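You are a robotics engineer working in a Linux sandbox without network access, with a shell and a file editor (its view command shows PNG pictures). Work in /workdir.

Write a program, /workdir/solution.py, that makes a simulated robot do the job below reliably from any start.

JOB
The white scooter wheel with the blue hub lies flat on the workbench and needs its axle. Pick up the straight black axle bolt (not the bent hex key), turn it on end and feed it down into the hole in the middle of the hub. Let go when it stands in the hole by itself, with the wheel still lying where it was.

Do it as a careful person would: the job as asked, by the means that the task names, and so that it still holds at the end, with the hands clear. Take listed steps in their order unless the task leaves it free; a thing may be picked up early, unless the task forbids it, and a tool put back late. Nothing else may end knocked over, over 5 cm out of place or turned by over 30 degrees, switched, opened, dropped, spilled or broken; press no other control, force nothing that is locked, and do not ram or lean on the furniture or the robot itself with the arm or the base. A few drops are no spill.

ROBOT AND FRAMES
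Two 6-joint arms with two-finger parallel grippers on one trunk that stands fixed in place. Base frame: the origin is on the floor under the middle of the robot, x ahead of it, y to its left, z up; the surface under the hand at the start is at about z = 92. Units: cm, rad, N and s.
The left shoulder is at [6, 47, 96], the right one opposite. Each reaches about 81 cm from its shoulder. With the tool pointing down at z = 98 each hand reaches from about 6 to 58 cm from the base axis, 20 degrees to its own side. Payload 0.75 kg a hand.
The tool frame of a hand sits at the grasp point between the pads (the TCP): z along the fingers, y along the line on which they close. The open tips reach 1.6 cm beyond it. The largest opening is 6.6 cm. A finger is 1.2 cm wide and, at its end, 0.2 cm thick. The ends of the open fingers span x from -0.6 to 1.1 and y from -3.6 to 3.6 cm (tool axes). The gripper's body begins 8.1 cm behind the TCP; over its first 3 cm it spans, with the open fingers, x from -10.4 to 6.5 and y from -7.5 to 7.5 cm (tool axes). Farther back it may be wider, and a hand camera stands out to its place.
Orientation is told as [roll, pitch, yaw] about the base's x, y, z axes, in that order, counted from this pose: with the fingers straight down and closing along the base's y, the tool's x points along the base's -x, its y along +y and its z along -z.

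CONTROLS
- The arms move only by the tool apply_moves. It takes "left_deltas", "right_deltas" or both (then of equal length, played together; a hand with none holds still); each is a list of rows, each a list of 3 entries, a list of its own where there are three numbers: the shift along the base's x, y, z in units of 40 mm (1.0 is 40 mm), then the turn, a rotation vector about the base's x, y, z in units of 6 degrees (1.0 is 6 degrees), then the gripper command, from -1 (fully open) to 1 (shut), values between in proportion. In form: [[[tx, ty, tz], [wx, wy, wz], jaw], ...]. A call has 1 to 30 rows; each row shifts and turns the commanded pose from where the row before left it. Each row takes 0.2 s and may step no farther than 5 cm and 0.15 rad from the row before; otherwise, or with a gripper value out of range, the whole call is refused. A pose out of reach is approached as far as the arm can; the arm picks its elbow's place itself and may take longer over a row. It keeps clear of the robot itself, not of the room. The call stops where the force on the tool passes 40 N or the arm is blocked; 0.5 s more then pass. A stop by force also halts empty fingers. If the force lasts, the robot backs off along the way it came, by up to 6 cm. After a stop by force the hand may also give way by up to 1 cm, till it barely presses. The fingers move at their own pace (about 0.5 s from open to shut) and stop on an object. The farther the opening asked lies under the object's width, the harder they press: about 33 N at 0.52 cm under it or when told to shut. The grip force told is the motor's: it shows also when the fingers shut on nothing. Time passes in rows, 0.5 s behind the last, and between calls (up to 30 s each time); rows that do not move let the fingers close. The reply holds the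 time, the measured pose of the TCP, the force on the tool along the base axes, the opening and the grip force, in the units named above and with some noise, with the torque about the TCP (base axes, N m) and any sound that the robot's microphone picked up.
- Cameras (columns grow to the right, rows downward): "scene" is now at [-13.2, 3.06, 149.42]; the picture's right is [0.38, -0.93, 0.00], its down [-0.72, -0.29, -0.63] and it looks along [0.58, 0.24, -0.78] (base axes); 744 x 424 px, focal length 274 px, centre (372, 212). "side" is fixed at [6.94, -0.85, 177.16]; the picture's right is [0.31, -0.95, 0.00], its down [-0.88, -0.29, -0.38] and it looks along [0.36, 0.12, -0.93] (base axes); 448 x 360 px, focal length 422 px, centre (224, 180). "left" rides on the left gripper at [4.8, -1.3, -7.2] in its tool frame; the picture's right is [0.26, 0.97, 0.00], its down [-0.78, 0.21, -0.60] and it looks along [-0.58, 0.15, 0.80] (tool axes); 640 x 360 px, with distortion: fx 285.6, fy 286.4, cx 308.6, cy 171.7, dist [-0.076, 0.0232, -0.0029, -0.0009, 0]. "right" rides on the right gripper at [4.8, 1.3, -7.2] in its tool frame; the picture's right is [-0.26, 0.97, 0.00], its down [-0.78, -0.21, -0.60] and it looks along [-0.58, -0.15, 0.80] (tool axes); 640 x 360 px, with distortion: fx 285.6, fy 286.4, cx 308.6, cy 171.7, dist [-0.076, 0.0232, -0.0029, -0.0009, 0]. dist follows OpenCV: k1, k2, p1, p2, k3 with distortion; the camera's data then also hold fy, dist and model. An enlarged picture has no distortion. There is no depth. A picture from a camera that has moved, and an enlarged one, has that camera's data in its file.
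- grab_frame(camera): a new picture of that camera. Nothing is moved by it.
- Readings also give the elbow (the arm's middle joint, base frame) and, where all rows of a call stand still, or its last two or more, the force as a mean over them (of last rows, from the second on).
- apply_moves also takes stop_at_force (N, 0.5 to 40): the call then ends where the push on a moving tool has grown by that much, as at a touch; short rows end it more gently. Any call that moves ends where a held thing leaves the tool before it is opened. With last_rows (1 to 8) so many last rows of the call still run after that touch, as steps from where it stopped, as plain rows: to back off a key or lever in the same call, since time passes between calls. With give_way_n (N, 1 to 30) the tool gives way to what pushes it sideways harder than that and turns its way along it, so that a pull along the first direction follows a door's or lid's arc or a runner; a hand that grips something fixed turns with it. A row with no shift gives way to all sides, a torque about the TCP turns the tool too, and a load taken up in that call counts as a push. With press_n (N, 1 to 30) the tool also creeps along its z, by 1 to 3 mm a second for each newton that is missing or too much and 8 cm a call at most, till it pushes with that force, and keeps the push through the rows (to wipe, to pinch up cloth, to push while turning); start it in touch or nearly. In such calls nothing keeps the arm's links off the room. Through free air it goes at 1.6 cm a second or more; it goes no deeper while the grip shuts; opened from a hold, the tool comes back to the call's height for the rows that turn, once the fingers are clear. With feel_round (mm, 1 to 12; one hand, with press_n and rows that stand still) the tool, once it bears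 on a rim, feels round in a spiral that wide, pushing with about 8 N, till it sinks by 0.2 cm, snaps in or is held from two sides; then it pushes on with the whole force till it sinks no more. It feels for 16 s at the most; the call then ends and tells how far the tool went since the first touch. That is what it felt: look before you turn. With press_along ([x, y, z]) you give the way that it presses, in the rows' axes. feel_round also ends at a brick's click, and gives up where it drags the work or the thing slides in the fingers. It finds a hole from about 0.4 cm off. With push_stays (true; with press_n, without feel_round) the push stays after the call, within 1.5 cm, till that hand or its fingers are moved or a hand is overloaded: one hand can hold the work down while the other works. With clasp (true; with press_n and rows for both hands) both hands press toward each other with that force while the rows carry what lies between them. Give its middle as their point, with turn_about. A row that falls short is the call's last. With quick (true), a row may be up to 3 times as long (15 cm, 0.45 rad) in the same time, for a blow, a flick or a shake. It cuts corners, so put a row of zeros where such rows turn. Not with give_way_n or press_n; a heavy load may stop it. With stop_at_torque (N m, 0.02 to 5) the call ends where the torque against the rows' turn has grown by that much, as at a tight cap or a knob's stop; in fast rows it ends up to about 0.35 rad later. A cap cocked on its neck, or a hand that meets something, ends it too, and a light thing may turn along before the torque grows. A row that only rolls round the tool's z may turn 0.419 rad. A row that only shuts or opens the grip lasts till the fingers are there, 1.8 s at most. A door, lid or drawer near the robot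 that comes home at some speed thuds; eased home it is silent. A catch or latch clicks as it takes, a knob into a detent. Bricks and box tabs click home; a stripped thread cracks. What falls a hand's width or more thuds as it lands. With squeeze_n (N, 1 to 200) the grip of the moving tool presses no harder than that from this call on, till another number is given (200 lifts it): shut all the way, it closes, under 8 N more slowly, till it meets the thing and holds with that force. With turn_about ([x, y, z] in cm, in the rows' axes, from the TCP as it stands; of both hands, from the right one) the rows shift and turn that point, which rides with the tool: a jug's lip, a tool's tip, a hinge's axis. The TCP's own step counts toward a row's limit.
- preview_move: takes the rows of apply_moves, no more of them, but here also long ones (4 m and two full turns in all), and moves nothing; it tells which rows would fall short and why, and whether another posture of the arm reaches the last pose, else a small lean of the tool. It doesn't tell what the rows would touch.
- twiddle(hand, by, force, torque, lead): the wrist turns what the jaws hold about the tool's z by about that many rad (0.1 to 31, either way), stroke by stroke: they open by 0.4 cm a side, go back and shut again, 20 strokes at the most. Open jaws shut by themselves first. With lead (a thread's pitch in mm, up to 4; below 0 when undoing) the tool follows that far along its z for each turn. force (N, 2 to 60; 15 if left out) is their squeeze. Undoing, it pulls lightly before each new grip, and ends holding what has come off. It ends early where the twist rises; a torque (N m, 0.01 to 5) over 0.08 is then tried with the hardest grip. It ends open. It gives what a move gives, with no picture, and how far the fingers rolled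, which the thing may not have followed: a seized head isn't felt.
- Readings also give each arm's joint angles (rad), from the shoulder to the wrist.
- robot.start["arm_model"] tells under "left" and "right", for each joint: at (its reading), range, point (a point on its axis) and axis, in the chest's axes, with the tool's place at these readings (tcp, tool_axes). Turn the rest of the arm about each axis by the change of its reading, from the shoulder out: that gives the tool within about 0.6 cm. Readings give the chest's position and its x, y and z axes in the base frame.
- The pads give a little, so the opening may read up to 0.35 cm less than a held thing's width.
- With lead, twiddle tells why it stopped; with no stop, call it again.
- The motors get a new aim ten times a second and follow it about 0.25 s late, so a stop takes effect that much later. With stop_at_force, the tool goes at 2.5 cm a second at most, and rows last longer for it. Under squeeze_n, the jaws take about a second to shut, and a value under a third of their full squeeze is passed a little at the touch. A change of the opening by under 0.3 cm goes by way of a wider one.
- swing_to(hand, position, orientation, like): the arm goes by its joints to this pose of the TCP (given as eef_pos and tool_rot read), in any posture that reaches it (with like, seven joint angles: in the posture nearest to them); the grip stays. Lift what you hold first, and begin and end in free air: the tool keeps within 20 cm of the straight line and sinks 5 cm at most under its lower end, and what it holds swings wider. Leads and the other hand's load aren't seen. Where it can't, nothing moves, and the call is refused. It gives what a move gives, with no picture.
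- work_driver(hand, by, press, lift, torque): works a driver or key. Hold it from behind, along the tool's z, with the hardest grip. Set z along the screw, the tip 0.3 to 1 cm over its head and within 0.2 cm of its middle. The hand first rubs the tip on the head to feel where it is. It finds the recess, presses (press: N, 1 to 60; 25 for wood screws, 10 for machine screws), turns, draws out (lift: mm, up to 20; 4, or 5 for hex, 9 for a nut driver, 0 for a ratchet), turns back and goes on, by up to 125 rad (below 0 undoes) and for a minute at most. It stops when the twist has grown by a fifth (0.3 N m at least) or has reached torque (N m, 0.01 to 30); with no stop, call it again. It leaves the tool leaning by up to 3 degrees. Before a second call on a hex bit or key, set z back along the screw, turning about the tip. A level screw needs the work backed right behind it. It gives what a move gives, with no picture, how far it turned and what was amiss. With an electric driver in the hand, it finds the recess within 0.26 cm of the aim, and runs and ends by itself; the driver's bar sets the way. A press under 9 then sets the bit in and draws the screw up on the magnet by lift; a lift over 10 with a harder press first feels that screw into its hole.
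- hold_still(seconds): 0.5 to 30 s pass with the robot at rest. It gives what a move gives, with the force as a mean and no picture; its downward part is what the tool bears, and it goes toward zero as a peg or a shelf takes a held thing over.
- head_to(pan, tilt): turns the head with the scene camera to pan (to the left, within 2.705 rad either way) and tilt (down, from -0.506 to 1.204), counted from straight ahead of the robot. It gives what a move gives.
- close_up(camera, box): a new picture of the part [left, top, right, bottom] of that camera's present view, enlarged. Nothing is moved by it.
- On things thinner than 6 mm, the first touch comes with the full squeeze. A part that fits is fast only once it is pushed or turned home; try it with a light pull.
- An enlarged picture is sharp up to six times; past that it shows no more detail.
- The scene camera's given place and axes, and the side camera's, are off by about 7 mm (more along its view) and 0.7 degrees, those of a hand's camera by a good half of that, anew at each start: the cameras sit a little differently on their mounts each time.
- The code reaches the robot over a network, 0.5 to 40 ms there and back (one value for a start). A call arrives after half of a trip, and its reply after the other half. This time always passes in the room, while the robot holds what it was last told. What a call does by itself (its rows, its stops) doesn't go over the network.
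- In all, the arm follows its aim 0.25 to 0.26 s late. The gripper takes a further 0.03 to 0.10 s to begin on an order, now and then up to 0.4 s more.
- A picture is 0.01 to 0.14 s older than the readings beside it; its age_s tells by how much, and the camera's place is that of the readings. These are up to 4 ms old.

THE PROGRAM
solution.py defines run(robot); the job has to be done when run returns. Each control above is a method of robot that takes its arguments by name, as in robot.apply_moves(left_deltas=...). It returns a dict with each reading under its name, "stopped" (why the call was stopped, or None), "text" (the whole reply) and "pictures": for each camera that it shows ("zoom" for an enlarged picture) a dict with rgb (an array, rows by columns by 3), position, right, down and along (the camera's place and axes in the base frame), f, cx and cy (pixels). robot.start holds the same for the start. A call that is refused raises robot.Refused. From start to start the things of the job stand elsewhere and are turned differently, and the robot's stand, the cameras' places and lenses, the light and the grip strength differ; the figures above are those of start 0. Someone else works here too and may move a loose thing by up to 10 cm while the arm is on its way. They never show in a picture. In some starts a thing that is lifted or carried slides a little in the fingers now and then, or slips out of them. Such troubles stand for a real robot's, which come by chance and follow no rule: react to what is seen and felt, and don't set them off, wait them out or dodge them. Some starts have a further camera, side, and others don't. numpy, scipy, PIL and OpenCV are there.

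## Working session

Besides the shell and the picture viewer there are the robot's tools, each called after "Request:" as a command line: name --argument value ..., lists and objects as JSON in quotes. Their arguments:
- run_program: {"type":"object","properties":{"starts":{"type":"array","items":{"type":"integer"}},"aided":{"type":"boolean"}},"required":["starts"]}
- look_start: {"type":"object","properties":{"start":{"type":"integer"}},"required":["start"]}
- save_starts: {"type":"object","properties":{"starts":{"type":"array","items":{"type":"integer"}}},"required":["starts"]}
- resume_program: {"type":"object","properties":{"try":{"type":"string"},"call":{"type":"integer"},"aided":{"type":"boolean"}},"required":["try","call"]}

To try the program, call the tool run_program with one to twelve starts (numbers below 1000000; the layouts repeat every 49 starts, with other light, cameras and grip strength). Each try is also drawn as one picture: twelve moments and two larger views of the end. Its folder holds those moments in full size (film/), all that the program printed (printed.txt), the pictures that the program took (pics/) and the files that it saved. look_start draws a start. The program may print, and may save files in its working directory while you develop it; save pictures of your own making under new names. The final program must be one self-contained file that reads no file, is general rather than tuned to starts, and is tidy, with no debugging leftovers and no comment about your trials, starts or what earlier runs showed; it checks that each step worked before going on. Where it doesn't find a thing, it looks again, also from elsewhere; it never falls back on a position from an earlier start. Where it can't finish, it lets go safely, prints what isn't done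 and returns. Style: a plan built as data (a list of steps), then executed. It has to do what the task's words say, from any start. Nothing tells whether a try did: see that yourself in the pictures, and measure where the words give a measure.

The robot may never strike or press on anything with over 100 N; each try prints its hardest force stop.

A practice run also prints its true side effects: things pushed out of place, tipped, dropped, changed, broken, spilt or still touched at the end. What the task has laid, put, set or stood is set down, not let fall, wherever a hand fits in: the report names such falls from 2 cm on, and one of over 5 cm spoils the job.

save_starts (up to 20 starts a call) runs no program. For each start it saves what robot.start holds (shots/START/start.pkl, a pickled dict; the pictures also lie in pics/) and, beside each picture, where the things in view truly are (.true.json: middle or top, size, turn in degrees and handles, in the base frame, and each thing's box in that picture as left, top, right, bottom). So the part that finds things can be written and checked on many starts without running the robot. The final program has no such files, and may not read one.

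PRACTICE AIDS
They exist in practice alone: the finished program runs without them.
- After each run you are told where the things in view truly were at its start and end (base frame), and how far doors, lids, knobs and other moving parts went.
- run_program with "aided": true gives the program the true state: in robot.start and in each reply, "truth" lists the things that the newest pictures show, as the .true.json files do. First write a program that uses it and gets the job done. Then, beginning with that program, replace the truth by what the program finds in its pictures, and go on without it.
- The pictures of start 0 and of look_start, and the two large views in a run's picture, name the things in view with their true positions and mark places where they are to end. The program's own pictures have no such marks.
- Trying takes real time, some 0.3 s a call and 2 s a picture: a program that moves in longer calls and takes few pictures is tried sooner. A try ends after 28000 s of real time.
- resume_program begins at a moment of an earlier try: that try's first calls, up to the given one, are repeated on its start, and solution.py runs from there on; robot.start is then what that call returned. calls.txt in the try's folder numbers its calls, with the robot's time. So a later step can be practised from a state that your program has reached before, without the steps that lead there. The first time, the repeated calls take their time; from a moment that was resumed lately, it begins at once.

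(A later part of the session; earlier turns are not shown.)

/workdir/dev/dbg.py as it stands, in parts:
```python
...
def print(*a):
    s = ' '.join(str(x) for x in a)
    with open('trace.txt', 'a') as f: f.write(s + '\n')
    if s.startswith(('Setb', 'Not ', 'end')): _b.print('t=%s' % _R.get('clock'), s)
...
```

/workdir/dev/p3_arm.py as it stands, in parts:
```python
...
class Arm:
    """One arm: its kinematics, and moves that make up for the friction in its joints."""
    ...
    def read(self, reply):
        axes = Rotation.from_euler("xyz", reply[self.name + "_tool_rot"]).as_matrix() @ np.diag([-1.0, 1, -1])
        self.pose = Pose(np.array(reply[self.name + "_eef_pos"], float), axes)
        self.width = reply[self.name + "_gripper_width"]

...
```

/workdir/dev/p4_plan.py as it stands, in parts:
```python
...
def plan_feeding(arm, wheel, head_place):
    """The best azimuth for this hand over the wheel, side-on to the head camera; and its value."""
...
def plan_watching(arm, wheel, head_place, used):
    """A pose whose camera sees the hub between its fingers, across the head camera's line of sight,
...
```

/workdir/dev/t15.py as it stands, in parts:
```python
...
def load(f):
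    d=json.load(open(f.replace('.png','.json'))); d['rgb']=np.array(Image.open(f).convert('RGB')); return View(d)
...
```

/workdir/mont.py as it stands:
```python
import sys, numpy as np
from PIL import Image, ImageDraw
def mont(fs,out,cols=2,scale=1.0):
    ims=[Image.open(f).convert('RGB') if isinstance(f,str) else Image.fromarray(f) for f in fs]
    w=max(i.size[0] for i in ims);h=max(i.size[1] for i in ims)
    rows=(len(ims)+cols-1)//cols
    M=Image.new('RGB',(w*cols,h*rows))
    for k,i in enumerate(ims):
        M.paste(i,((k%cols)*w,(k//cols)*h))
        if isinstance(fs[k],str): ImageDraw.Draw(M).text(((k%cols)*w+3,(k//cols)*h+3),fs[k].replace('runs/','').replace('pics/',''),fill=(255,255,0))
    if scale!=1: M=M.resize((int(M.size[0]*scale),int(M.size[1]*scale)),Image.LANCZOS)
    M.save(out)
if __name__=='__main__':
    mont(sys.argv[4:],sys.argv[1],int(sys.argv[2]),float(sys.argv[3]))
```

```bash
cd /workdir && cat dev/p5_job.py; cat dev/t9.py; cat /tmp/subf.py
```

```text
# -------------------------------------------------------------------- the job

Step = namedtuple("Step", "action arguments")
ATTEMPTS = 10
WORK_AREA = 52.0                             # how far from the wheel the bolt is looked for
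HEAD_TILT, HAND_TILT = rad(0.7), rad(6)      # how far the cameras' given axes may be off
HEAD_POSES = ((0.0, 0.78), (0.35, 0.85), (-0.35, 0.85))


class Job:
    """What is known of the bench, the steps, and the plans that are made of them."""

    def __init__(self, robot):
        self.robot = robot
        self.arms = [Arm(robot, "left"), Arm(robot, "right")]
        self.frames = {}
        self.wheel = self.bolt = self.bench = None
        self.held = None            # the bolt in the axes of the hand that holds it
        self.gripped_at = None      # that hand's pose as it shut
        self.posts = []             # the poses from which a hand has looked at the wheel
        self.picks = []             # (arm, grasp, bolt) of each attempt to pick it up

    # Looking and checking.

    def frame(self, camera):
        self.frames[camera] = View(self.robot.grab_frame(camera=camera)["pictures"][camera])
        return self.frames[camera]

    def close_up(self, camera, point, radius):
        frame = self.frames[camera]
        half = np.minimum(radius * frame.scale_at(point) * frame.size / frame.size[1], frame.size / 2)
        middle = np.clip(frame.project(point), half, frame.size - half)
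        box = [int(round(v)) for v in (*(middle - half), *(middle + half))]
        return View(self.robot.close_up(camera=camera, box=box)["pictures"]["zoom"])

    def find_lying_bolt(self, overview, closer):
        """The bolt among the dark streaks of a view; closer(point) gives the view that decides."""
        streaks = [fit_lying_bolt(overview, bar) for bar in dark_bars(overview)
                   if WHEEL_R < np.linalg.norm(along(bar, BOLT_L / 2) - self.wheel) < WORK_AREA]
        for guess, _ in sorted(streaks, key=lambda entry: -entry[1])[:5]:
            view = closer(along(guess, BOLT_L / 2))
            bolt, value = fit_lying_bolt(view, guess)
            if value > 0.42 and has_bolt_shape(view, bolt):
                return bolt
        return None

    def look_with_head(self, pan, tilt):
        self.robot.head_to(pan=pan, tilt=tilt)
        frame = self.frame("scene")
        overview = self.close_up("scene", frame.on_level(frame.centre, BENCH), 28.0)
        wheel = find_wheel(overview)
        if wheel is not None:
            self.wheel = wheel
            self.bolt = self.find_lying_bolt(overview, lambda point: self.close_up("scene", point, 7.0))

    def look_with_hand(self, arm):
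        post = plan_watching(arm, self.wheel, self.frames["scene"].position, self.posts)
        if post is not None:
            self.watch(arm, post)
            view = self.frames[arm.name]
            turn_to_hub(view, self.wheel)
            register(view, self.wheel, HAND_TILT)
            self.bolt = (find_fallen_bolt(self.views_of_wheel(arm), self.wheel)
                         or self.find_lying_bolt(view, lambda point: view))
            self.park(arm)

    def views_of_wheel(self, watcher):
        """Close views from the head and the watching hand, both registered on the wheel's rim."""
        head, hand = (self.close_up(camera, self.wheel + 4.5 * UP, 8.5) for camera in ("scene", watcher.name))
        seen = register(head, self.wheel, HEAD_TILT)
        if seen is None or np.linalg.norm(seen - self.wheel) > 1.5:
            raise Setback("the wheel is not where it was")
        turn_to_hub(hand, self.wheel)
        if register(hand, self.wheel, HAND_TILT) is None:
            raise Setback("the watching hand does not see the wheel")
        return head, hand

    def measure_held(self, arm, watcher, doubt, lean_doubt):
        """See where the bolt stands over the wheel, and so how it sits in the hand."""
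        self.check_held(arm)
        views = self.views_of_wheel(watcher)
        guess = in_base(self.held, arm.pose)
        for doubts in ((doubt, lean_doubt), (1.5, 0.3)):
            bolt, values = fit_bolt(views, guess, *doubts, HUB_TOP)
            if values.min() > 0.25:
                self.held = in_tool(bolt, arm.pose)
                return bolt
        raise Setback("the bolt is not to be seen in the hand")

    def is_lined_up(self, bolt, offset, lean):
        return np.linalg.norm((bolt.tip - self.wheel)[:2]) < offset and bolt.axis[2] > np.cos(lean)

    def check_held(self, arm):
        if not arm.holds_bolt():
            raise Setback("the bolt is not between the fingers")

    # Steps.

    def survey(self):
        """Find the wheel and the lying bolt: with the head camera, and failing that with the hands'."""
        self.wheel = self.bolt = None
        for pan, tilt in HEAD_POSES:
            if self.bolt is None:
                self.look_with_head(pan, tilt)
        if self.wheel is None:
            raise Setback("the wheel is not to be seen")
        for arm in self.arms:
            if self.bolt is None:
                self.look_with_hand(arm)
        self.bench = BenchMap(self.frames["scene"], self.wheel, self.bolt)

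    def park(self, arm):
        goal = Pose(PARK * [1, -arm.side, 1], tool_axes(0.0, np.pi / 2))
        if arm.opening == SHUT:
            arm.set_opening(GRASP_OPENING)
        if np.linalg.norm(arm.pose.place - goal.place) > 3:
            arm.rise_to(CLEAR_H)
            arm.opening = OPEN
            arm.go(goal, within=3.0)

    def aim_at_bolt(self, arm, grasp):
        """Bring the hand over the bolt, and find it anew with the hand's camera."""
        surveyed = self.bolt
        for higher, height_doubt in [(3.5, 0.3)] + 3 * [(0.0, 0.8)]:
            expected = self.bolt
            arm.go(look_pose(arm, expected, grasp, higher))
            view = self.frame(arm.name)
            centre_on_fingers(view, arm.pose)
            self.bolt, value = fit_lying_bolt(view, expected, 1.4, height_doubt)
            moved = np.linalg.norm(self.bolt.tip - surveyed.tip) > 5.5 or self.bolt.axis @ surveyed.axis < 0.9
            if moved or value < 0.38:
                break
            if not higher and np.linalg.norm(self.bolt.tip - expected.tip) < 1.2:
                return
        raise Setback("the bolt is not where it was")

    def grip(self, arm, grasp):
        low = grasp_pose(self.bolt, grasp)
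        arm.set_opening(GRASP_OPENING)
        arm.go(shifted(low, 2.4 * UP), within=0.25)
        arm.go(shifted(low, 1.2 * UP), within=0.2)
        arm.touch_down(low, beyond=0.7)
        arm.set_opening(SHUT)
        self.held, self.gripped_at = in_tool(self.bolt, low), arm.pose
        self.check_held(arm)
        arm.rise_to(CARRY_H)
        self.check_held(arm)

    def pick_up(self, arm, grasp):
        self.picks.append((arm, grasp, self.bolt))
        self.aim_at_bolt(arm, grasp)
        self.grip(arm, grasp)

    def lay_down(self, arm, pose):
        low = Pose(np.append(pose.place[:2], self.gripped_at.place[2]), pose.axes)
        arm.go(arm.eased(shifted(low, 5.0 * UP)))
        self.check_held(arm)
        arm.go(shifted(low, 1.2 * UP), within=0.3)
        self.set_down(arm)

    def set_down(self, arm):
        """Sink until the bench bears the hand or the bolt, and open."""
        arm.touch_down(Pose(np.append(arm.pose.place[:2], BENCH), arm.pose.axes), beyond=0.0)
        arm.set_opening(GRASP_OPENING)

    def put_back(self, arm):
        arm.rise_to(CLEAR_H)
        arm.go(arm.eased(Pose(np.append(self.gripped_at.place[:2], CLEAR_H), self.gripped_at.axes)))
        self.lay_down(arm, self.gripped_at)

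    def find_bolt_again(self, arm):
        self.survey()
        if self.bolt is None or grasp_value(arm, self.bolt, FEEDING_GRASP, self.bench) <= 0:
            raise Setback("the bolt does not lie where it was laid")

    def turn_on_end(self, arm, azimuth):
        goal = feeding_pose(self.held, self.wheel + HOVER_TIP * UP, azimuth)
        arm.rise_to(goal.place[2])
        self.check_held(arm)
        arm.go(goal)
        self.check_held(arm)

    def watch(self, watcher, pose):
        self.posts.append(pose)
        watcher.go(pose, within=1.0)
        self.frame(watcher.name)

    def line_up(self, arm, watcher, azimuth):
        """Bring the bolt upright, its tip just over the middle of the hole."""
        self.measure_held(arm, watcher, 1.2, 0.12)
        for _ in range(6):
            goal = feeding_pose(self.held, self.wheel + (WHEEL_H + 0.9) * UP, azimuth)
            if tool_angles(goal.axes)[1] < FLATTEST:
                raise Setback("the bolt has turned too far in the fingers")
            arm.go(goal, within=0.12)
            if self.is_lined_up(self.measure_held(arm, watcher, 0.3, 0.04), 0.25, rad(2)):
                return
        raise Setback("the bolt won't come upright over the hole")

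    def feed(self, arm, watcher, azimuth):
        """Lower the bolt through the hub until its tip is at the bench."""
        for _ in range(4):
            arm.touch_down(feeding_pose(self.held, self.wheel + 0.15 * UP, azimuth), beyond=0.0)
            bolt = self.measure_held(arm, watcher, 0.3, 0.03)
            if not self.is_lined_up(bolt, 0.45, rad(5)):
                self.line_up(arm, watcher, azimuth)
            elif bolt.tip[2] < BENCH + 0.4:
                return
        raise Setback("the bolt won't go down into the hole")

    def let_go(self, arm):
        arm.set_opening(1.6)
        arm.set_opening(4.0)
        back = -heading(tool_angles(arm.pose.axes)[0])
        arm.go(shifted(arm.pose, 2.0 * back + 2.0 * UP))
        arm.go(shifted(arm.pose, 4.0 * back + 5.0 * UP))

    def check_standing(self, watcher):
        views = self.views_of_wheel(watcher)
        bolt, values = fit_bolt(views, Bolt(self.wheel, UP), 0.5, 0.35, HUB_TOP)
        if values.min() < 0.35 or np.linalg.norm(along(bolt, 1.4) - self.wheel - 1.3 * UP) > 1.0:
            raise Setback("the bolt does not stand in the hub")

    # Plans.

    def plan_clearing(self):
        """The steps that empty the hands and take them out of the view."""
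        steps = []
        for arm in sorted(self.arms, key=Arm.holds_bolt):
            if arm.holds_bolt():
                steps.append(Step(self.put_back, (arm,)))
            steps.append(Step(self.park, (arm,)))
        return steps

    def plan_giving_up(self):
        return ([Step(self.set_down, (arm,)) for arm in self.arms if arm.holds_bolt()]
                + [Step(self.park, (arm,)) for arm in self.arms])

    def failed_grasps(self):
        """Each (arm, grasp) that has been tried twice on the bolt where it now lies."""
        counts = Counter((arm, grasp) for arm, grasp, bolt in self.picks
                         if np.linalg.norm(bolt.tip - self.bolt.tip) < 2.5)
        return {pick for pick, count in counts.items() if count >= 2}

    def can_grip_to_feed(self, arm):
        return (self.bolt is not None and (arm, FEEDING_GRASP) not in self.failed_grasps()
                and grasp_value(arm, self.bolt, FEEDING_GRASP, self.bench) > 0.25)

    def plan_job(self):
        """The steps from the bench as it has just been surveyed to the finished job."""
        head = self.frames["scene"].position
        options = []
        for feeder, watcher in (self.arms, self.arms[::-1]):
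            value, azimuth = plan_feeding(feeder, self.wheel, head)
            post = plan_watching(watcher, self.wheel, head, self.posts)
            if value > 0 and post is not None:
                options.append((value + 0.8 * self.can_grip_to_feed(feeder), feeder, watcher, azimuth, post))
        for _, feeder, watcher, azimuth, post in sorted(options, key=lambda option: -option[0]):
            ending = [Step(self.check_standing, (watcher,)),
                      Step(self.park, (watcher,))]
            if self.bolt is None:
                return [Step(self.watch, (watcher, post))] + ending
            feeding = [Step(self.pick_up, (feeder, FEEDING_GRASP)),
                       Step(self.turn_on_end, (feeder, azimuth)),
                       Step(self.watch, (watcher, post)),
                       Step(self.line_up, (feeder, watcher, azimuth)),
                       Step(self.feed, (feeder, watcher, azimuth)),
                       Step(self.let_go, (feeder,)),
                       Step(self.park, (feeder,))]
            if self.can_grip_to_feed(feeder):
                return feeding + ending
            relay = plan_relay(self.arms, feeder, self.bolt, self.bench, self.failed_grasps())
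            if relay is not None:
                arm, grasp, pose = relay
                return [Step(self.pick_up, (arm, grasp)),
                        Step(self.lay_down, (arm, pose)),
                        Step(self.park, (arm,)),
                        Step(self.find_bolt_again, (feeder,))] + feeding + ending
        raise Setback("neither arm can bring the bolt to the wheel")


def execute(plan):
    for step in plan:
        step.action(*step.arguments)


def run(robot):
    job = Job(robot)
    for _ in range(ATTEMPTS):
        try:
            execute(job.plan_clearing() + [Step(job.survey, ())])
            execute(job.plan_job())
        except (Setback, robot.Refused) as trouble:
            print(f"Setback: {trouble}.")
        else:
            print("Done: the bolt stands in the hub by itself.")
            return
    for make_plan in (job.plan_clearing, job.plan_giving_up):
        with suppress(Setback, robot.Refused):
            execute(make_plan())
    print("Not done: the bolt has not been stood in the hub.")
# kinematic dry run of whole plans for displaced bolts, with real bench maps
import pickle,json,glob,time,sys,re
from PIL import Image
exec(''.join(open('/workdir/dev/'+f).read() for f in ['p1_head.py','p2_vision.py','p3_arm.py','p4_plan.py','p5_job.py']))
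np.set_printoptions(suppress=True,precision=1,linewidth=200)
def load(f):
    d=json.load(open(f.replace('.png','.json'))); d['rgb']=np.array(Image.open(f).convert('RGB')); return View(d)
class Rb: Refused=KeyError
rng=np.random.default_rng(int(sys.argv[1]))
def send(s,aims): s.aim=s.pose=aims[-1]; s.width=0.6 if s.opening==SHUT else s.opening
DIP=[]; OUT=[]
def follow(s,path):
    zs=[s.forward(q).place[2] for q in path]; DIP.append(min(zs[-1],s.pose.place[2])-min(zs))
    if s.holds_bolt() and len(path)>4:
        ps=np.array([s.forward(q).place for q in path]); a,b=s.pose.place,ps[-1]
        OUT.append((min(a[0],b[0])-ps[:,0].min(), ps[:,0].min()-(wheel[0]-22.5), np.abs(np.diff(path,axis=0)).max(), np.linalg.norm(np.diff(ps,axis=0),axis=1).max(), ps[:,0].max()-max(a[0],b[0])))
        if os.environ.get('B') and OUT[-1][0]>2.0:
            sys.stdout.write('BULGE %s %s %s from %s %s to %s %s minx %.1f edge %.1f\n'%(s.name,traceback.extract_stack()[-4].name,len(path),a,np.degrees(tool_angles(s.pose.axes)),b,np.degrees(tool_angles(s.forward(path[-1]).axes)),ps[:,0].min(),OUT[-1][1]))
    send(s,[s.forward(path[-1])])
def td(s,pose,beyond): s.pose=s.aim=Pose(np.append(pose.place[:2],max(pose.place[2],93.5)),pose.axes)
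Arm.send=send; Arm.follow=follow; Arm.touch_down=td
from collections import Counter
import traceback,os
_go=Arm.go
def go(s,goal,within=0.6):
    try: _go(s,goal,within)
    except Setback:
        if os.environ.get('V') and S.get('nw',0)<2:
            S['nw']=S.get('nw',0)+1
            sys.stdout.write('   NOWAY %s %s\n      from %s %s q %s\n      to   %s %s q %s leeway %.2f\n'%(s.name,[f.name for f in traceback.extract_stack()[2:-1]],s.pose.place,np.degrees(tool_angles(s.pose.axes)),np.degrees(s.joints(s.pose)),goal.place,np.degrees(tool_angles(goal.axes)),np.degrees(s.joints(goal)),s.leeway(goal)))
        raise
Arm.go=go
C=Counter()
runs=[d for d in glob.glob('/workdir/runs/01[01]_start*') if int(d.split('start')[1])<30]
for it in range(int(sys.argv[2])):
    d=runs[rng.integers(len(runs))]; s=int(d.split('start')[1])
    rb=Rb(); rb.start=pickle.load(open(f'/workdir/shots/{s}/start.pkl','rb'))
    th={}
    for f in glob.glob(f'/workdir/shots/{s}/pics/*.true.json'):
        for t in json.load(open(f))['things']: th[t['name']]=t
    fr=load(sorted(glob.glob(d+'/pics/*_scene.png'))[1]); ov=load(sorted(glob.glob(d+'/pics/*_zoom.png'))[0]); wheel=find_wheel(ov)
    b=th['black axle bolt']; off=wheel[:2]-th['white scooter wheel']['centre'][:2]
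    b0=lying_bolt(*(b['centre'][:2]+off),rad(b['yaw']+180)); bench=BenchMap(fr,wheel,b0)
    tries=0
    while True:
        xy=b['centre'][:2]+off+rng.uniform(4,10)*heading(rng.uniform(0,7))[:2]; bolt=lying_bolt(*xy,rng.uniform(0,7))
        if os.environ.get('FAR'): xy=b['centre'][:2]+off+[2.5,0]+10*heading(rng.uniform(-1.3,1.3))[:2]; bolt=lying_bolt(*xy,rng.uniform(0,7))
        tries+=1
        if bench.room(along(bolt,np.linspace(0,6.8,5)[:,None]))>0.6 or tries>3000: break
    S=dict(bolt=bolt,log=[]); err={n:rng.normal(size=3)*[1,1,.4] for n in('left','right')}
    def survey(j): j.frames['scene']=fr; j.wheel=wheel; j.bolt=S['bolt']; j.bench=bench
    def aim(j,arm,g):
        arm.go(look_pose(arm,j.bolt,g,3.5)); j.bolt=Bolt(j.bolt.tip+err[arm.name],j.bolt.axis); arm.go(look_pose(arm,j.bolt,g)); S['log'].append((arm.name[0],*np.degrees(g[:4]).round().astype(int).tolist())); S['g']=g
    def sd(j,arm):
        g=S['g']._replace(skew=0.); b=lying_bolt(0,0,0); bb=in_base(in_tool(b,grasp_pose(b,g)),arm.pose); m=along(bb,3.4)-err[arm.name]; S['bolt']=lying_bolt(m[0],m[1],azimuth_of(bb.axis)); arm.set_opening(2.8)
    def mh(j,arm,w,d,l):
        if d>1:
            if S.get('fault',rng.random()<.3): S['fault']=False; raise Setback('fault')
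            j.held=Bolt(j.held.tip+rng.normal(size=3)*.8,turn(rng.normal(size=3)*.05)@j.held.axis)
        return in_base(j.held,arm.pose)
    Job.survey=survey; Job.aim_at_bolt=aim; Job.set_down=sd; Job.measure_held=mh; Job.frame=lambda j,c:None; Job.check_standing=lambda j,w:None
    msgs=[]; print_=print
    globals()['print']=lambda m: msgs.append(m)
    t=time.time(); run(rb); del globals()['print']
    msgs2=[m for m in msgs[:-1] if 'fault' not in m]
    C[msgs[-1][:4]]+=1; C['setb']+=bool(msgs2); C['flat']+=any(l[2]<50 for l in S['log']); C['skew']+=any(l[4] for l in S['log'])
    if msgs2: print(s,xy,'%.0f'%np.degrees(azimuth_of(bolt.axis)),'wheel',wheel[:2],S['log'][:5],dict(Counter(m[9:40] for m in msgs2)),msgs[-1][:4],'%.0fs'%(time.time()-t),flush=True)
print(C,np.sort(DIP)[-8:])

OUT=np.array(OUT); print('carries',len(OUT)); np.set_printoptions(precision=2)
for i,n in enumerate(['bulge to front','edge distance','joint step','tcp step','bulge back']): print(n,np.percentile(OUT[:,i],[0,5,25,50,75,95,100]))
def sub(f,a,b,n=1):
    s=open('/workdir/dev/'+f).read(); assert s.count(a)>=1,(f,a); open('/workdir/dev/'+f,'w').write(s.replace(a,b) if n==0 else s.replace(a,b,n))
```

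```bash
cd /workdir && ls runs | tail -30; cat runs/019_start121/printed.txt | head -40; grep -n "plan_job\|survey\|Setback" runs/019_start121/trace.txt | head -40
```

```text
016_start98
016_start99
017_start101
017_start102
017_start107
017_start115
017_start124
017_start52
018_start103
018_start104
018_start105
018_start106
018_start108
018_start109
018_start110
018_start111
018_start112
018_start113
018_start114
018_start116
019_start106
019_start110
019_start111
019_start112
019_start114
019_start117
019_start118
019_start119
019_start120
019_start121
t=27.9 Setback: the bolt is not between the fingers.
t=104.7 Setback: practice drop.
t=209.2 Setback: practice: survey once more.
t=260.6 Setback: neither arm can bring the bolt to the wheel.
t=313.0 Setback: neither arm can bring the bolt to the wheel.
t=375.2 end 296 375.2 (([50.0, 22.0, 95.4], 147.0, 88), [50.0, 22.0, 93.2])
7:[2 t=5.0] survey 
14:[6 t=6.2] plan_job 
42:Setback: the bolt is not between the fingers.
50:[30 t=34.5] survey 
57:[34 t=35.5] plan_job 
101:[63 t=71.7] survey 
145:Setback: practice drop.
152:[96 t=108.7] survey 
159:[100 t=109.7] plan_job 
219:[145 t=155.5] survey 
302:Setback: practice: survey once more.
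307:[202 t=214.6] survey 
371:[232 t=260.6] plan_job 
372:Setback: neither arm can bring the bolt to the wheel.
375:[232 t=260.6] survey 
428:[262 t=313.0] plan_job 
429:Setback: neither arm can bring the bolt to the wheel.
432:[262 t=313.0] survey 
484:[290 t=363.6] plan_job 
```

```bash
cd /workdir && python3 - <<'E'
import json,glob,pickle,numpy as np
np.set_printoptions(suppress=True,precision=2,linewidth=200)
for s in range(30):
    try:
        st=pickle.load(open(f'shots/{s}/start.pkl','rb'))
    except Exception as e:
        continue
    th={}
    for f in glob.glob(f'shots/{s}/pics/*.true.json'):
        for t in json.load(open(f))['things']: th[t['name']]=t
    print(s,np.array(th['white scooter wheel']['centre']),np.array(th['black axle bolt']['centre']),th['black axle bolt']['yaw'],np.array(st['pictures']['scene']['position']),st['head pan, tilt'] if 'head pan, tilt' in st else '')
E
ls runs/019_start121/pics | head -30
```

```text
0 [50.   7.  93.2] [34.3  3.4 92.6] -160.0 [-13.2    3.06 149.42] [0.387, 0.894]
1 [50.  17.  93.2] [39.  13.2 92.6] -180.0 [-13.39   5.55 151.24] [0.649, 0.684]
2 [55.   2.  93.2] [44.5 -1.9 92.6] -52.0 [-12.72  -1.42 149.43] [-0.176, 0.892]
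3 [55.  22.  93.2] [49.8 -3.8 92.6] 52.0 [-11.26  -1.26 152.06] [-0.134, 0.597]
4 [55.   2.  93.2] [ 51.8 -10.4  92.6] -41.0 [-12.79   1.42 149.34] [0.178, 0.904]
5 [50.  12.  93.2] [42.6 -4.4 92.6] 33.0 [-11.1    1.1  152.46] [0.113, 0.555]
6 [50.  -3.  93.2] [ 40.6 -26.1  92.6] -59.0 [-13.47  -2.29 148.78] [-0.307, 0.974]
7 [55.  12.  93.2] [40.4  2.4 92.6] -19.0 [-11.72  -0.41 150.84] [-0.045, 0.728]
8 [50.  12.  93.2] [31.8  1.3 92.6] 166.0 [-13.86   3.45 148.87] [0.468, 0.963]
9 [55.  12.  93.2] [ 52.1 -11.7  92.6] -72.0 [-13.34  -2.39 148.96] [-0.314, 0.951]
10 [50.   7.  93.2] [47.7 -9.4 92.6] -88.0 [-12.     0.64 150.36] [0.073, 0.782]
11 [50.  -3.  93.2] [ 46.2 -29.8  92.6] 61.0 [-11.88  -1.5  150.75] [-0.169, 0.738]
12 [50.   7.  93.2] [31.8 -9.7 92.6] 177.0 [-12.36  -2.59 150.38] [-0.302, 0.78]
13 [50.  17.  93.2] [39.6 -0.1 92.6] -140.0 [-12.35  -0.49 149.79] [-0.059, 0.848]
14 [50.  -3.  93.2] [ 48.3 -27.9  92.6] -139.0 [-11.43   0.3  151.42] [0.033, 0.663]
15 [50.  -3.  93.2] [ 47.6 -19.6  92.6] 167.0 [-13.24  -3.46 149.6 ] [-0.435, 0.873]
16 [50.   7.  93.2] [39.4  8.1 92.6] -149.0 [-13.21  -2.09 149.  ] [-0.272, 0.944]
17 [50.  17.  93.2] [44.1 -5.8 92.6] 30.0 [-13.54   2.75 148.89] [0.367, 0.96]
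18 [55.  12.  93.2] [42.7 -2.2 92.6] -177.0 [-12.88   2.52 149.57] [0.312, 0.874]
19 [55.   2.  93.2] [ 47.4 -23.3  92.6] -75.0 [-12.13  -2.05 150.5 ] [-0.236, 0.766]
20 [50.   7.  93.2] [40.4 -1.8 92.6] 111.0 [-13.8    2.65 148.57] [0.365, 1.004]
21 [50.   7.  93.2] [ 51.4 -10.7  92.6] 79.0 [-12.24  -1.38 150.1 ] [-0.162, 0.812]
22 [50.   7.  93.2] [36.8 -7.  92.6] -53.0 [-11.91  -1.82 150.81] [-0.204, 0.731]
23 [50.  22.  93.2] [35.5  2.3 92.6] -148.0 [-13.99   3.5  148.76] [0.482, 0.976]
24 [55.   2.  93.2] [44.8 -3.5 92.6] 6.0 [-12.72  -3.01 150.03] [-0.361, 0.82]
25 [50.  22.  93.2] [40.6 -3.4 92.6] -107.0 [-13.04  -1.29 149.  ] [-0.168, 0.946]
26 [55.   2.  93.2] [46.4 -8.7 92.6] -149.0 [-12.25  -2.22 150.38] [-0.257, 0.78]
27 [55.  12.  93.2] [43.5 -8.6 92.6] 15.0 [-11.95  -0.6  150.43] [-0.07, 0.773]
28 [50.  -3.  93.2] [ 47.2 -21.7  92.6] 159.0 [-12.37  -3.51 150.94] [-0.4, 0.716]
29 [50.  22.  93.2] [39.1  6.5 92.6] 115.0 [-12.59   4.19 151.09] [0.476, 0.698]
000_left.json
000_left.png
000_right.json
000_right.png
000_scene.json
000_scene.png
000_side.json
000_side.png
005_scene.json
005_scene.png
006_zoom.json
006_zoom.png
007_zoom.json
007_zoom.png
011_left.json
011_left.png
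013_left.json
013_left.png
038_scene.json
038_scene.png
039_zoom.json
039_zoom.png
040_zoom.json
040_zoom.png
044_right.json
044_right.png
046_right.json
046_right.png
077_scene.json
077_scene.png
```

```bash
cd /workdir && sed -n 300,500p runs/019_start121/trace.txt | grep -v "^ *mv\|^  *(" | cut -c1-200 | head -70; python3 - <<'E'
import json,glob
for f in sorted(glob.glob('/workdir/runs/019_start121/pics/*_scene.json')):
    d=json.load(open(f)); print(f[-14:],d['position'],d['along'])
E
```

```text
    201 register [48.97 21.9  92.  ] -> [49.06 22.46 92.  ] | true 
    201 fit_bolt B(mid [48.97 21.9  95.4 ] tip [48.97 21.9  92.  ] az -180.0 lean 0.0) -> B(mid [49.02 21.85 95.34] tip [49.02 21.82 91.94] az -97.0 lean 0.5) [0.69 0.66] | true (([50.0, 22.0, 95.4], 
Setback: practice: survey once more.
[201 t=209.2] park left
[201 t=209.2] park right
      . 202 right 18 P([ 25.85 -40.47 116.83] [ 0.7 87.1  0.6]) aim- [-0.28  0.05 -0.65] w 6.59 F [8.1, 3.8, 8.2] 
     go right P([ 26. -40. 116.] [-0. 90.  0.]) miss [-0.15 -0.47  0.83] [ 0.6 -2.9  0.7] calls 1 w 6.59
[202 t=214.6] survey 
    205 fit_lying_bolt  -> B(mid [90.2  -8.74 92.55] tip [90.49 -5.35 92.43] az 85.0 lean 88.0) 0.44 | true (([50.0, 22.0, 95.4], 147.0, 88), [50.0, 22.0, 93.2])
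    205 fit_lying_bolt  -> B(mid [20.45 14.45 92.55] tip [20.49 11.05 92.43] az -89.3 lean 88.0) 0.51 | true (([50.0, 22.0, 95.4], 147.0, 88), [50.0, 22.0, 93.2])
    206 fit_lying_bolt  -> B(mid [20.42 14.33 92.55] tip [20.46 10.93 92.43] az -89.3 lean 88.0) 0.52 | true (([50.0, 22.0, 95.4], 147.0, 88), [50.0, 22.0, 93.2])
    206 dark_width  -> 1.52 | true 
    206 dark_width  -> 1.40 | true 
    207 fit_lying_bolt  -> B(mid [90.26 -8.81 92.55] tip [90.48 -5.42 92.43] az 86.2 lean 88.0) 0.58 | true (([50.0, 22.0, 95.4], 147.0, 88), [50.0, 22.0, 93.2])
    207 dark_width  -> 0.58 | true 
    207 dark_width  -> 1.12 | true 
    211 fit_lying_bolt  -> B(mid [90.58 -9.03 92.55] tip [ 90.76 -12.42  92.43] az -87.0 lean 88.0) 0.44 | true (([50.0, 22.0, 95.4], 147.0, 88), [50.0, 22.0, 93.2])
    212 fit_lying_bolt  -> B(mid [90.52 -9.08 92.55] tip [90.71 -5.69 92.43] az 86.7 lean 88.0) 0.59 | true (([50.0, 22.0, 95.4], 147.0, 88), [50.0, 22.0, 93.2])
    212 dark_width  -> 0.62 | true 
    212 dark_width  -> 0.78 | true 
    219 fit_lying_bolt  -> B(mid [90.43 -8.37 92.55] tip [90.75 -4.99 92.43] az 84.6 lean 88.0) 0.45 | true (([50.0, 22.0, 95.4], 147.0, 88), [50.0, 22.0, 93.2])
    220 fit_lying_bolt  -> B(mid [90.4  -8.48 92.55] tip [90.64 -5.09 92.43] az 86.0 lean 88.0) 0.61 | true (([50.0, 22.0, 95.4], 147.0, 88), [50.0, 22.0, 93.2])
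    220 dark_width  -> 0.62 | true 
    220 dark_width  -> 1.12 | true 
[221 t=225.8] look_with_hand left
[221 t=225.8] watch left P([ 42.94  35.79 103.06] [-73.  56.   0.])
      . 222 left 13 P([ 42.74  35.61 102.59] [-73.   55.6  -2. ]) aim- [ 0.04 -0.03 -0.35] w 6.59 F [0.7, -0.7, 4.6] 
     go left P([ 42.94  35.79 103.06] [-73.  56.   0.]) miss [-0.2  -0.18 -0.47] [-1.   1.8  0.1] calls 1 w 6.59
    223 register [49.21 22.16 92.  ] -> [49.48 21.57 92.  ] | true 
    225 register [49.21 22.16 92.  ] -> [49.18 22.16 92.  ] | true 
    225 register [49.21 22.16 92.  ] -> [49.5  21.47 92.  ] | true 
    225 fit_bolt B(mid [51.02 22.82 94.75] tip [47.85 21.57 94.75] az -158.5 lean 90.0) -> B(mid [51.54 23.04 94.25] tip [48.38 21.78 94.2 ] az -158.2 lean 89.2) [0.81 0.25] | true (([50.0, 22.0, 95.4
    225 fit_bolt B(mid [51.02 22.82 94.75] tip [54.18 24.07 94.75] az 21.5 lean 90.0) -> B(mid [52.12 23.29 94.07] tip [55.26 24.54 93.74] az 21.7 lean 84.3) [0.58 0.17] | true (([50.0, 22.0, 95.4], 1
    225 fit_bolt B(mid [50.1  20.48 94.75] tip [48.6  23.53 94.75] az 116.2 lean 90.0) -> B(mid [50.26 20.06 93.79] tip [48.83 23.06 94.48] az 115.4 lean 101.8) [0.15 0.69] | true (([50.0, 22.0, 95.4]
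    225 fit_bolt B(mid [50.1  20.48 94.75] tip [51.6  17.43 94.75] az -63.8 lean 90.0) -> B(mid [50.55 19.36 93.31] tip [51.97 16.51 92.13] az -63.6 lean 69.6) [0.23 0.71] | true (([50.0, 22.0, 95.4],
    225 find_fallen_bolt  -> None | true (([50.0, 22.0, 95.4], 147.0, 88), [50.0, 22.0, 93.2])
    225 fit_lying_bolt  -> B(mid [37.17 -2.53 92.55] tip [37.7   0.83 92.43] az 81.0 lean 88.0) 0.49 | true (([50.0, 22.0, 95.4], 147.0, 88), [50.0, 22.0, 93.2])
    225 fit_lying_bolt  -> B(mid [72.82 12.52 92.55] tip [69.93 14.31 92.43] az 148.3 lean 88.0) 0.44 | true (([50.0, 22.0, 95.4], 147.0, 88), [50.0, 22.0, 93.2])
    225 fit_lying_bolt  -> B(mid [37.17 -2.52 92.55] tip [37.7   0.83 92.43] az 81.0 lean 88.0) 0.49 | true (([50.0, 22.0, 95.4], 147.0, 88), [50.0, 22.0, 93.2])
    225 dark_width  -> 0.00 | true 
    225 dark_width  -> 0.00 | true 
    225 fit_lying_bolt  -> B(mid [72.83 12.52 92.55] tip [69.93 14.3  92.43] az 148.3 lean 88.0) 0.44 | true (([50.0, 22.0, 95.4], 147.0, 88), [50.0, 22.0, 93.2])
    225 dark_width  -> 0.00 | true 
    225 dark_width  -> 0.00 | true 
[225 t=230.9] park left
      . 226 left 13 P([ 25.91  40.01 116.57] [ 0.3 87.9  0. ]) aim- [-0.28  0.13  0.45] w 6.59 F [2.3, 0.0, -8.4] 
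     go left P([ 26.  40. 116.] [-0. 90.  0.]) miss [-0.09  0.01  0.57] [ 0.  -2.1  0.3] calls 1 w 6.59
[226 t=243.0] look_with_hand right
[226 t=243.0] watch right P([ 45.79  -8.53 111.3 ] [92. 56.  0.])
      . 227 right 16 P([ 45.68  -7.84 109.51] [91.3 57.6  3.3]) aim- [-0.24  0.3  -0.1 ] w 6.59 F [-19.6, -12.2, -10.2] 
      . 228 right 1 P([ 45.84  -8.46 111.17] [92.6 56.2  0.4]) aim- [-0.61 -0.22  1.54] w 6.59 F [22.6, 16.1, 11.1] 
     go right P([ 45.79  -8.53 111.3 ] [92. 56.  0.]) miss [ 0.05  0.07 -0.13] [-0.2  0.4  0.6] calls 2 w 6.59
    229 register [49.21 22.16 92.  ] -> [49.28 22.48 92.  ] | true 
    231 register [49.21 22.16 92.  ] -> [49.18 22.15 92.  ] | true 
    231 register [49.21 22.16 92.  ] -> [49.25 22.64 92.  ] | true 
    231 fit_bolt B(mid [51.02 22.85 94.75] tip [47.86 21.59 94.75] az -158.3 lean 90.0) -> B(mid [51.3  22.92 93.53] tip [48.29 21.72 94.55] az -158.3 lean 107.5) [0.64 0.3 ] | true (([50.0, 22.0, 95.
    231 dark_width  -> 0.72 | true 
    231 dark_width  -> 0.78 | true 
    231 dark_width  -> 2.34 | true 
    231 dark_width  -> 0.00 | true 
    231 fit_bolt B(mid [51.02 22.85 94.75] tip [54.18 24.11 94.75] az 21.7 lean 90.0) -> B(mid [51.39 23.   94.71] tip [54.48 24.42 94.62] az 24.7 lean 88.5) [0.63 0.08] | true (([50.0, 22.0, 95.4], 1
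    231 fit_bolt B(mid [49.86 26.85 94.75] tip [49.44 23.47 94.75] az -97.1 lean 90.0) -> B(mid [49.83 26.5  94.54] tip [49.42 23.25 93.62] az -97.3 lean 74.3) [0.04 0.83] | true (([50.0, 22.0, 95.4],
    231 fit_bolt B(mid [49.86 26.85 94.75] tip [50.28 30.22 94.75] az 82.9 lean 90.0) -> B(mid [49.64 25.23 94.35] tip [50.14 28.6  94.36] az 81.6 lean 90.2) [0.15 0.65] | true (([50.0, 22.0, 95.4], 1
    231 find_fallen_bolt  -> None | true (([50.0, 22.0, 95.4], 147.0, 88), [50.0, 22.0, 93.2])
    231 fit_lying_bolt  -> B(mid [89.92 28.16 92.55] tip [92.75 30.04 92.43] az 33.7 lean 88.0) 0.46 | true (([50.0, 22.0, 95.4], 147.0, 88), [50.0, 22.0, 93.2])
    231 fit_lying_bolt  -> B(mid [89.92 28.16 92.55] tip [92.75 30.04 92.43] az 33.7 lean 88.0) 0.46 | true (([50.0, 22.0, 95.4], 147.0, 88), [50.0, 22.0, 93.2])
    231 dark_width  -> 1.02 | true 
    231 dark_width  -> 1.46 | true 
[231 t=247.5] park right
      . 232 right 17 P([ 25.42 -40.73 115.7 ] [ 1.7 86.5  0.8]) aim- [-0.43  0.19 -0.59] w 6.59 F [6.9, 3.4, 7.1] 
000_scene.json [-12.18, 2.53, 150.64] [0.702, 0.208, -0.6811]
005_scene.json [-11.96, 0.01, 150.38] [0.7117, 0.0007, -0.7025]
038_scene.json [-11.96, 0.0, 150.38] [0.7117, 0.0006, -0.7025]
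077_scene.json [-11.96, 0.0, 150.38] [0.7117, 0.0006, -0.7025]
111_scene.json [-11.96, 0.0, 150.38] [0.7117, 0.0006, -0.7025]
115_scene.json [-11.96, 0.0, 150.38] [0.7117, 0.0006, -0.7025]
170_scene.json [-11.96, 0.0, 150.38] [0.7117, 0.0006, -0.7025]
232_scene.json [-11.96, 0.0, 150.38] [0.7117, 0.0006, -0.7025]
238_scene.json [-12.86, 2.86, 149.76] [0.6195, 0.226, -0.7518]
246_scene.json [-12.86, -2.87, 149.76] [0.6193, -0.2266, -0.7518]
264_scene.json [-11.97, 0.0, 150.35] [0.7098, 0.0003, -0.7044]
269_scene.json [-12.85, 2.88, 149.78] [0.6205, 0.2279, -0.7504]
277_scene.json [-12.85, -2.88, 149.78] [0.6207, -0.2274, -0.7504]
296_scene.json [-11.97, 0.01, 150.36] [0.7098, 0.0009, -0.7044]
302_scene.json [-12.85, 2.87, 149.78] [0.6207, 0.227, -0.7504]
309_scene.json [-12.84, -2.87, 149.78] [0.621, -0.2261, -0.7504]
```

```bash
cd /workdir && grep -n "Setback" runs/019_start111/trace.txt; grep -n -B12 "neither" runs/019_start111/trace.txt | grep -v "^[0-9]*- *\. \|  go " | cut -c1-180 | head -50
cat > dev/t17.py <<'E'
import pickle
exec(''.join(open('/workdir/dev/'+f).read() for f in ['p1_head.py','p2_vision.py','p3_arm.py','p4_plan.py','p5_job.py']))
class Rb: pass
rb=Rb(); rb.start=pickle.load(open('/workdir/shots/0/start.pkl','rb'))
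arms=[Arm(rb,'left'),Arm(rb,'right')]
for x in (46,50,55,59):
    for y in (-8,-3,2,7,12,17,22,27):
        out=[]
        for head in ([-11.96,0,150.4],[-12.86,2.86,149.8],[-12.86,-2.86,149.8]):
            w=np.array([x,y,92.]); head=np.array(head)
            for f,wa in (arms,arms[::-1]):
                v,az=plan_feeding(f,w,head); p=plan_watching(wa,w,head,[])
                out.append('%s%5.2f%s'%(f.name[0],v,'+' if p is not None else '-'))
        print(x,y,*out)
E
python3 dev/t17.py
```

```text
107:Setback: practice drop.
202:Setback: the bolt does not stand in the hub.
253:Setback: the bolt is not where it was.
331:Setback: the bolt does not stand in the hub.
419:Setback: the bolt does not stand in the hub.
499:Setback: the bolt does not stand in the hub.
529:Setback: neither arm can bring the bolt to the wheel.
517-    246 dark_width  -> 1.32 | true 
518-    247 fit_lying_bolt  -> B(mid [55.2   6.29 92.55] tip [54.75  9.65 92.43] az 97.6 lean 88.0) 0.53 | true (([49.1, 10.3, 92.5], 160.0, 30), [50.0, 17.0, 93.2])
519-    247 dark_width  -> 0.56 | true 
520-    247 dark_width  -> 0.54 | true 
521-    252 fit_lying_bolt  -> B(mid [48.49  9.02 92.55] tip [45.32 10.24 92.43] az 158.9 lean 88.0) 0.48 | true (([49.1, 10.3, 92.5], 160.0, 30), [50.0, 17.0, 93.2])
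522-    253 fit_lying_bolt  -> B(mid [48.29  8.9  92.55] tip [45.14 10.16 92.43] az 158.2 lean 88.0) 0.52 | true (([49.1, 10.3, 92.5], 160.0, 30), [50.0, 17.0, 93.2])
523-    253 dark_width  -> 1.70 | true 
524-    253 dark_width  -> 1.32 | true 
525-    254 fit_lying_bolt  -> B(mid [67.4   4.58 92.55] tip [64.19  5.68 92.43] az 161.1 lean 88.0) 0.48 | true (([49.1, 10.3, 92.5], 160.0, 30), [50.0, 17.0, 93.2])
526-    254 dark_width  -> 0.86 | true 
527-    254 dark_width  -> 1.08 | true 
528-[254 t=357.5] plan_job 
529:Setback: neither arm can bring the bolt to the wheel.
46 -8 l 0.92+ r 1.00+ l 0.85+ r 1.00+ l 0.89+ r 1.00+
46 -3 l 1.00+ r 1.00+ l 1.00+ r 1.00+ l 1.00+ r 1.00+
46 2 l 1.00+ r 1.00+ l 1.00+ r 1.00+ l 1.00+ r 1.00+
46 7 l 1.00+ r 0.94+ l 1.00+ r 0.95+ l 1.00+ r 0.92+
46 12 l 1.00+ r 0.54+ l 1.00+ r 0.53+ l 1.00+ r 0.49+
46 17 l 1.00+ r-0.29+ l 1.00+ r-0.12+ l 1.00+ r-0.61+
46 22 l 1.00+ r-0.92+ l 1.00+ r-0.86+ l 1.00+ r-0.97+
46 27 l 1.00+ r-1.68+ l 1.00+ r-1.61+ l 1.00+ r-1.73+
50 -8 l 0.59+ r 1.00+ l 0.62+ r 1.00+ l 0.65+ r 1.00+
50 -3 l 0.95+ r 1.00+ l 0.93+ r 1.00+ l 0.96+ r 1.00+
50 2 l 1.00+ r 0.97+ l 1.00+ r 0.97+ l 1.00+ r 0.95+
50 7 l 1.00+ r 0.72+ l 1.00+ r 0.69+ l 1.00+ r 0.66+
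50 12 l 1.00+ r 0.14+ l 1.00+ r 0.19+ l 1.00+ r 0.09+
50 17 l 1.00+ r-0.66+ l 1.00+ r-0.65+ l 1.00+ r-0.67+
50 22 l 1.00+ r-1.28+ l 1.00+ r-1.22+ l 1.00+ r-1.33+
50 27 l 1.00+ r-2.02+ l 1.00+ r-1.96+ l 1.00+ r-2.07+
55 -8 l 0.11+ r 1.00+ l 0.06+ r 1.00+ l 0.16+ r 1.00+
55 -3 l 0.63+ r 0.95+ l 0.67+ r 0.97+ l 0.69+ r 0.95+
55 2 l 0.95+ r 0.75+ l 0.92+ r 0.74+ l 0.95+ r 0.71+
55 7 l 1.00+ r 0.24+ l 1.00+ r 0.28+ l 1.00+ r 0.18+
55 12 l 1.00+ r-0.63+ l 1.00+ r-0.62+ l 1.00+ r-0.65+
55 17 l 1.00+ r-1.07+ l 1.00+ r-1.01+ l 1.00+ r-1.12+
55 22 l 1.00+ r-1.77+ l 1.00+ r-1.71+ l 1.00+ r-1.82+
55 27 l 1.00+ r-2.48+ l 1.00+ r-2.42+ l 1.00+ r-2.53+
59 -8 l-0.62+ r 0.95+ l-0.65+ r 0.96+ l-0.62+ r 0.95+
59 -3 l 0.23+ r 0.79+ l 0.17+ r 0.81+ l 0.27+ r 0.76+
59 2 l 0.68+ r 0.34+ l 0.72+ r 0.39+ l 0.74+ r 0.29+
59 7 l 0.94+ r-0.62+ l 0.92+ r-0.49+ l 0.95+ r-0.62+
59 12 l 1.00+ r-0.86+ l 0.97+ r-0.81+ l 1.00+ r-0.91+
59 17 l 1.00+ r-1.51+ l 1.00+ r-1.45+ l 1.00+ r-1.56+
59 22 l 1.00+ r-2.18+ l 1.00+ r-2.12+ l 1.00+ r-2.23+
59 27 l 1.00+ r-2.88+ l 1.00+ r-2.81+ l 1.00+ r-2.93+
```

```bash
cd /workdir && ls runs/019_start111/pics | tail -12; python3 mont.py /tmp/m.png 2 1.0 $(ls runs/019_start111/pics/*_zoom.png | tail -4); cat /tmp/t16.py; cat dev/t15.py
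```

```text
276_zoom.json
276_zoom.png
277_zoom.json
277_zoom.png
279_scene.json
279_scene.png
280_zoom.json
280_zoom.png
281_zoom.json
281_zoom.png
282_zoom.json
282_zoom.png
import pickle,numpy as np
from scipy import ndimage
D=pickle.load(open('/tmp/prof.pkl','rb')); offsets=np.linspace(-1.2,1.2,121)
def old(p,p75):
    dark,light=np.percentile(p,[15,85]); band=offsets[p<(dark+light)/2]
    return np.ptp(band) if light>max(dark+.45,p75-.9) else 0
def steep(p,p75):
    g=np.gradient(p); dark,light=np.percentile(p,[15,85])
    return offsets[70+g[70:105].argmax()]-offsets[16+g[16:51].argmin()] if light>max(dark+.45,p75-.9) else 0
def contig(p,p75,k=0.5):
    dark,light=np.percentile(p,[15,85]); lab,_=ndimage.label(p<dark+k*(light-dark))
    band=offsets[np.isin(lab,lab[48:73][lab[48:73]>0])]
    return np.ptp(band) if len(band) and light>max(dark+.45,p75-.9) else 0
for name,f in [('old',old),('steep',steep),('contig',contig),('contig.35',lambda p,q:contig(p,q,.35))]:
    W=np.array([[f(p,d['p75']) for p in d['pr']] for d in D]); T=np.array([d['true'] for d in D])
    print(name,'shaft',np.percentile(W[T,0],[0,2,50,98,100]).round(2),'diff',np.percentile(W[T,1]-W[T,0],[0,2,5,50,98,100]).round(2))
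    print('   false',sorted([(float(round(a,2)),float(round(b,2)),d['value']) for (a,b),d in zip(W,D) if not d['true'] and b>a+.1 and np.linalg.norm(d['mid']-d['wheel'])<52]))
    print('   hexkey shaft', np.percentile([a for (a,b),d in zip(W,D) if not d['true'] and np.linalg.norm((d['mid']-d['wheel'])[:2]-[6,-10])<5],[0,50,100]))
    print('   odd true',[(float(round(a,2)),float(round(b,2)),d['f'][18:]) for (a,b),d in zip(W,D) if d['true'] and (b<a+.2 or a>1.15)])
# profiles of every streak whose shape was checked, true or false
import glob,re,json,pickle
from PIL import Image
exec(''.join(open('/workdir/dev/'+f).read() for f in ['p1_head.py','p2_vision.py']))
def load(f):
    d=json.load(open(f.replace('.png','.json'))); d['rgb']=np.array(Image.open(f).convert('RGB')); return View(d)
D=[]
for d in sorted(glob.glob('/workdir/runs/01[3-9]_*')+glob.glob('/workdir/runs/02*')):
    try: L=open(d+'/trace.txt').read().split('\n')
    except FileNotFoundError: continue
    C=[l.split() for l in open(d+'/calls.txt')]
    fs=[f for f in sorted(glob.glob(d+'/pics/*.png'),key=lambda f:int(f.split('/')[-1].split('_')[0])) if not f.split('/')[-1].startswith('000')]
    pc=[int(l[0]) for l in C if l[3] in('grab_frame','close_up')]
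    if len(pc)!=len(fs): print('skip',d); continue
    P=dict(zip(pc,fs))
    for i,l in enumerate(L[:-2]):
        if 'fit_lying_bolt' in l and 'dark_width' in L[i+1]:
            m=re.search(r'(\d+) fit.*mid \[(.*?)\] tip \[(.*?)\].*\) ([\d.]+) \| true \(\(\[(.*?)\].*\), \[(.*?)\]',l)
            if not m or 'zoom' not in P.get(int(m[1]),''): continue
            mid,tip=(np.array(m[k].split(),float) for k in(2,3)); tr=np.array(m[5].split(','),float)
            v=load(P[int(m[1])]); b=Bolt(tip,unit(mid-tip))
            if np.linalg.norm(v.project(mid)-v.size/2)>150: continue
            across = unit(np.cross(b.axis, b.tip - v.position)); offsets = np.linspace(-1.2, 1.2, 121)
            pr=[sample(v.shade, v.project(along(b, np.linspace(s,e,12)[:,None,None]) + offsets[:, None] * across)).mean(0) for s,e in((.8,4.8),(6.2,6.6))]
            D.append(dict(true=np.linalg.norm(mid-tr)<5,value=float(m[4]),pr=pr,p75=np.percentile(v.shade,75),f=P[int(m[1])],mid=mid,wheel=np.array(m[6].split(','),float)))
pickle.dump(D,open('/tmp/prof.pkl','wb')); print(len(D),sum(d['true'] for d in D))
```

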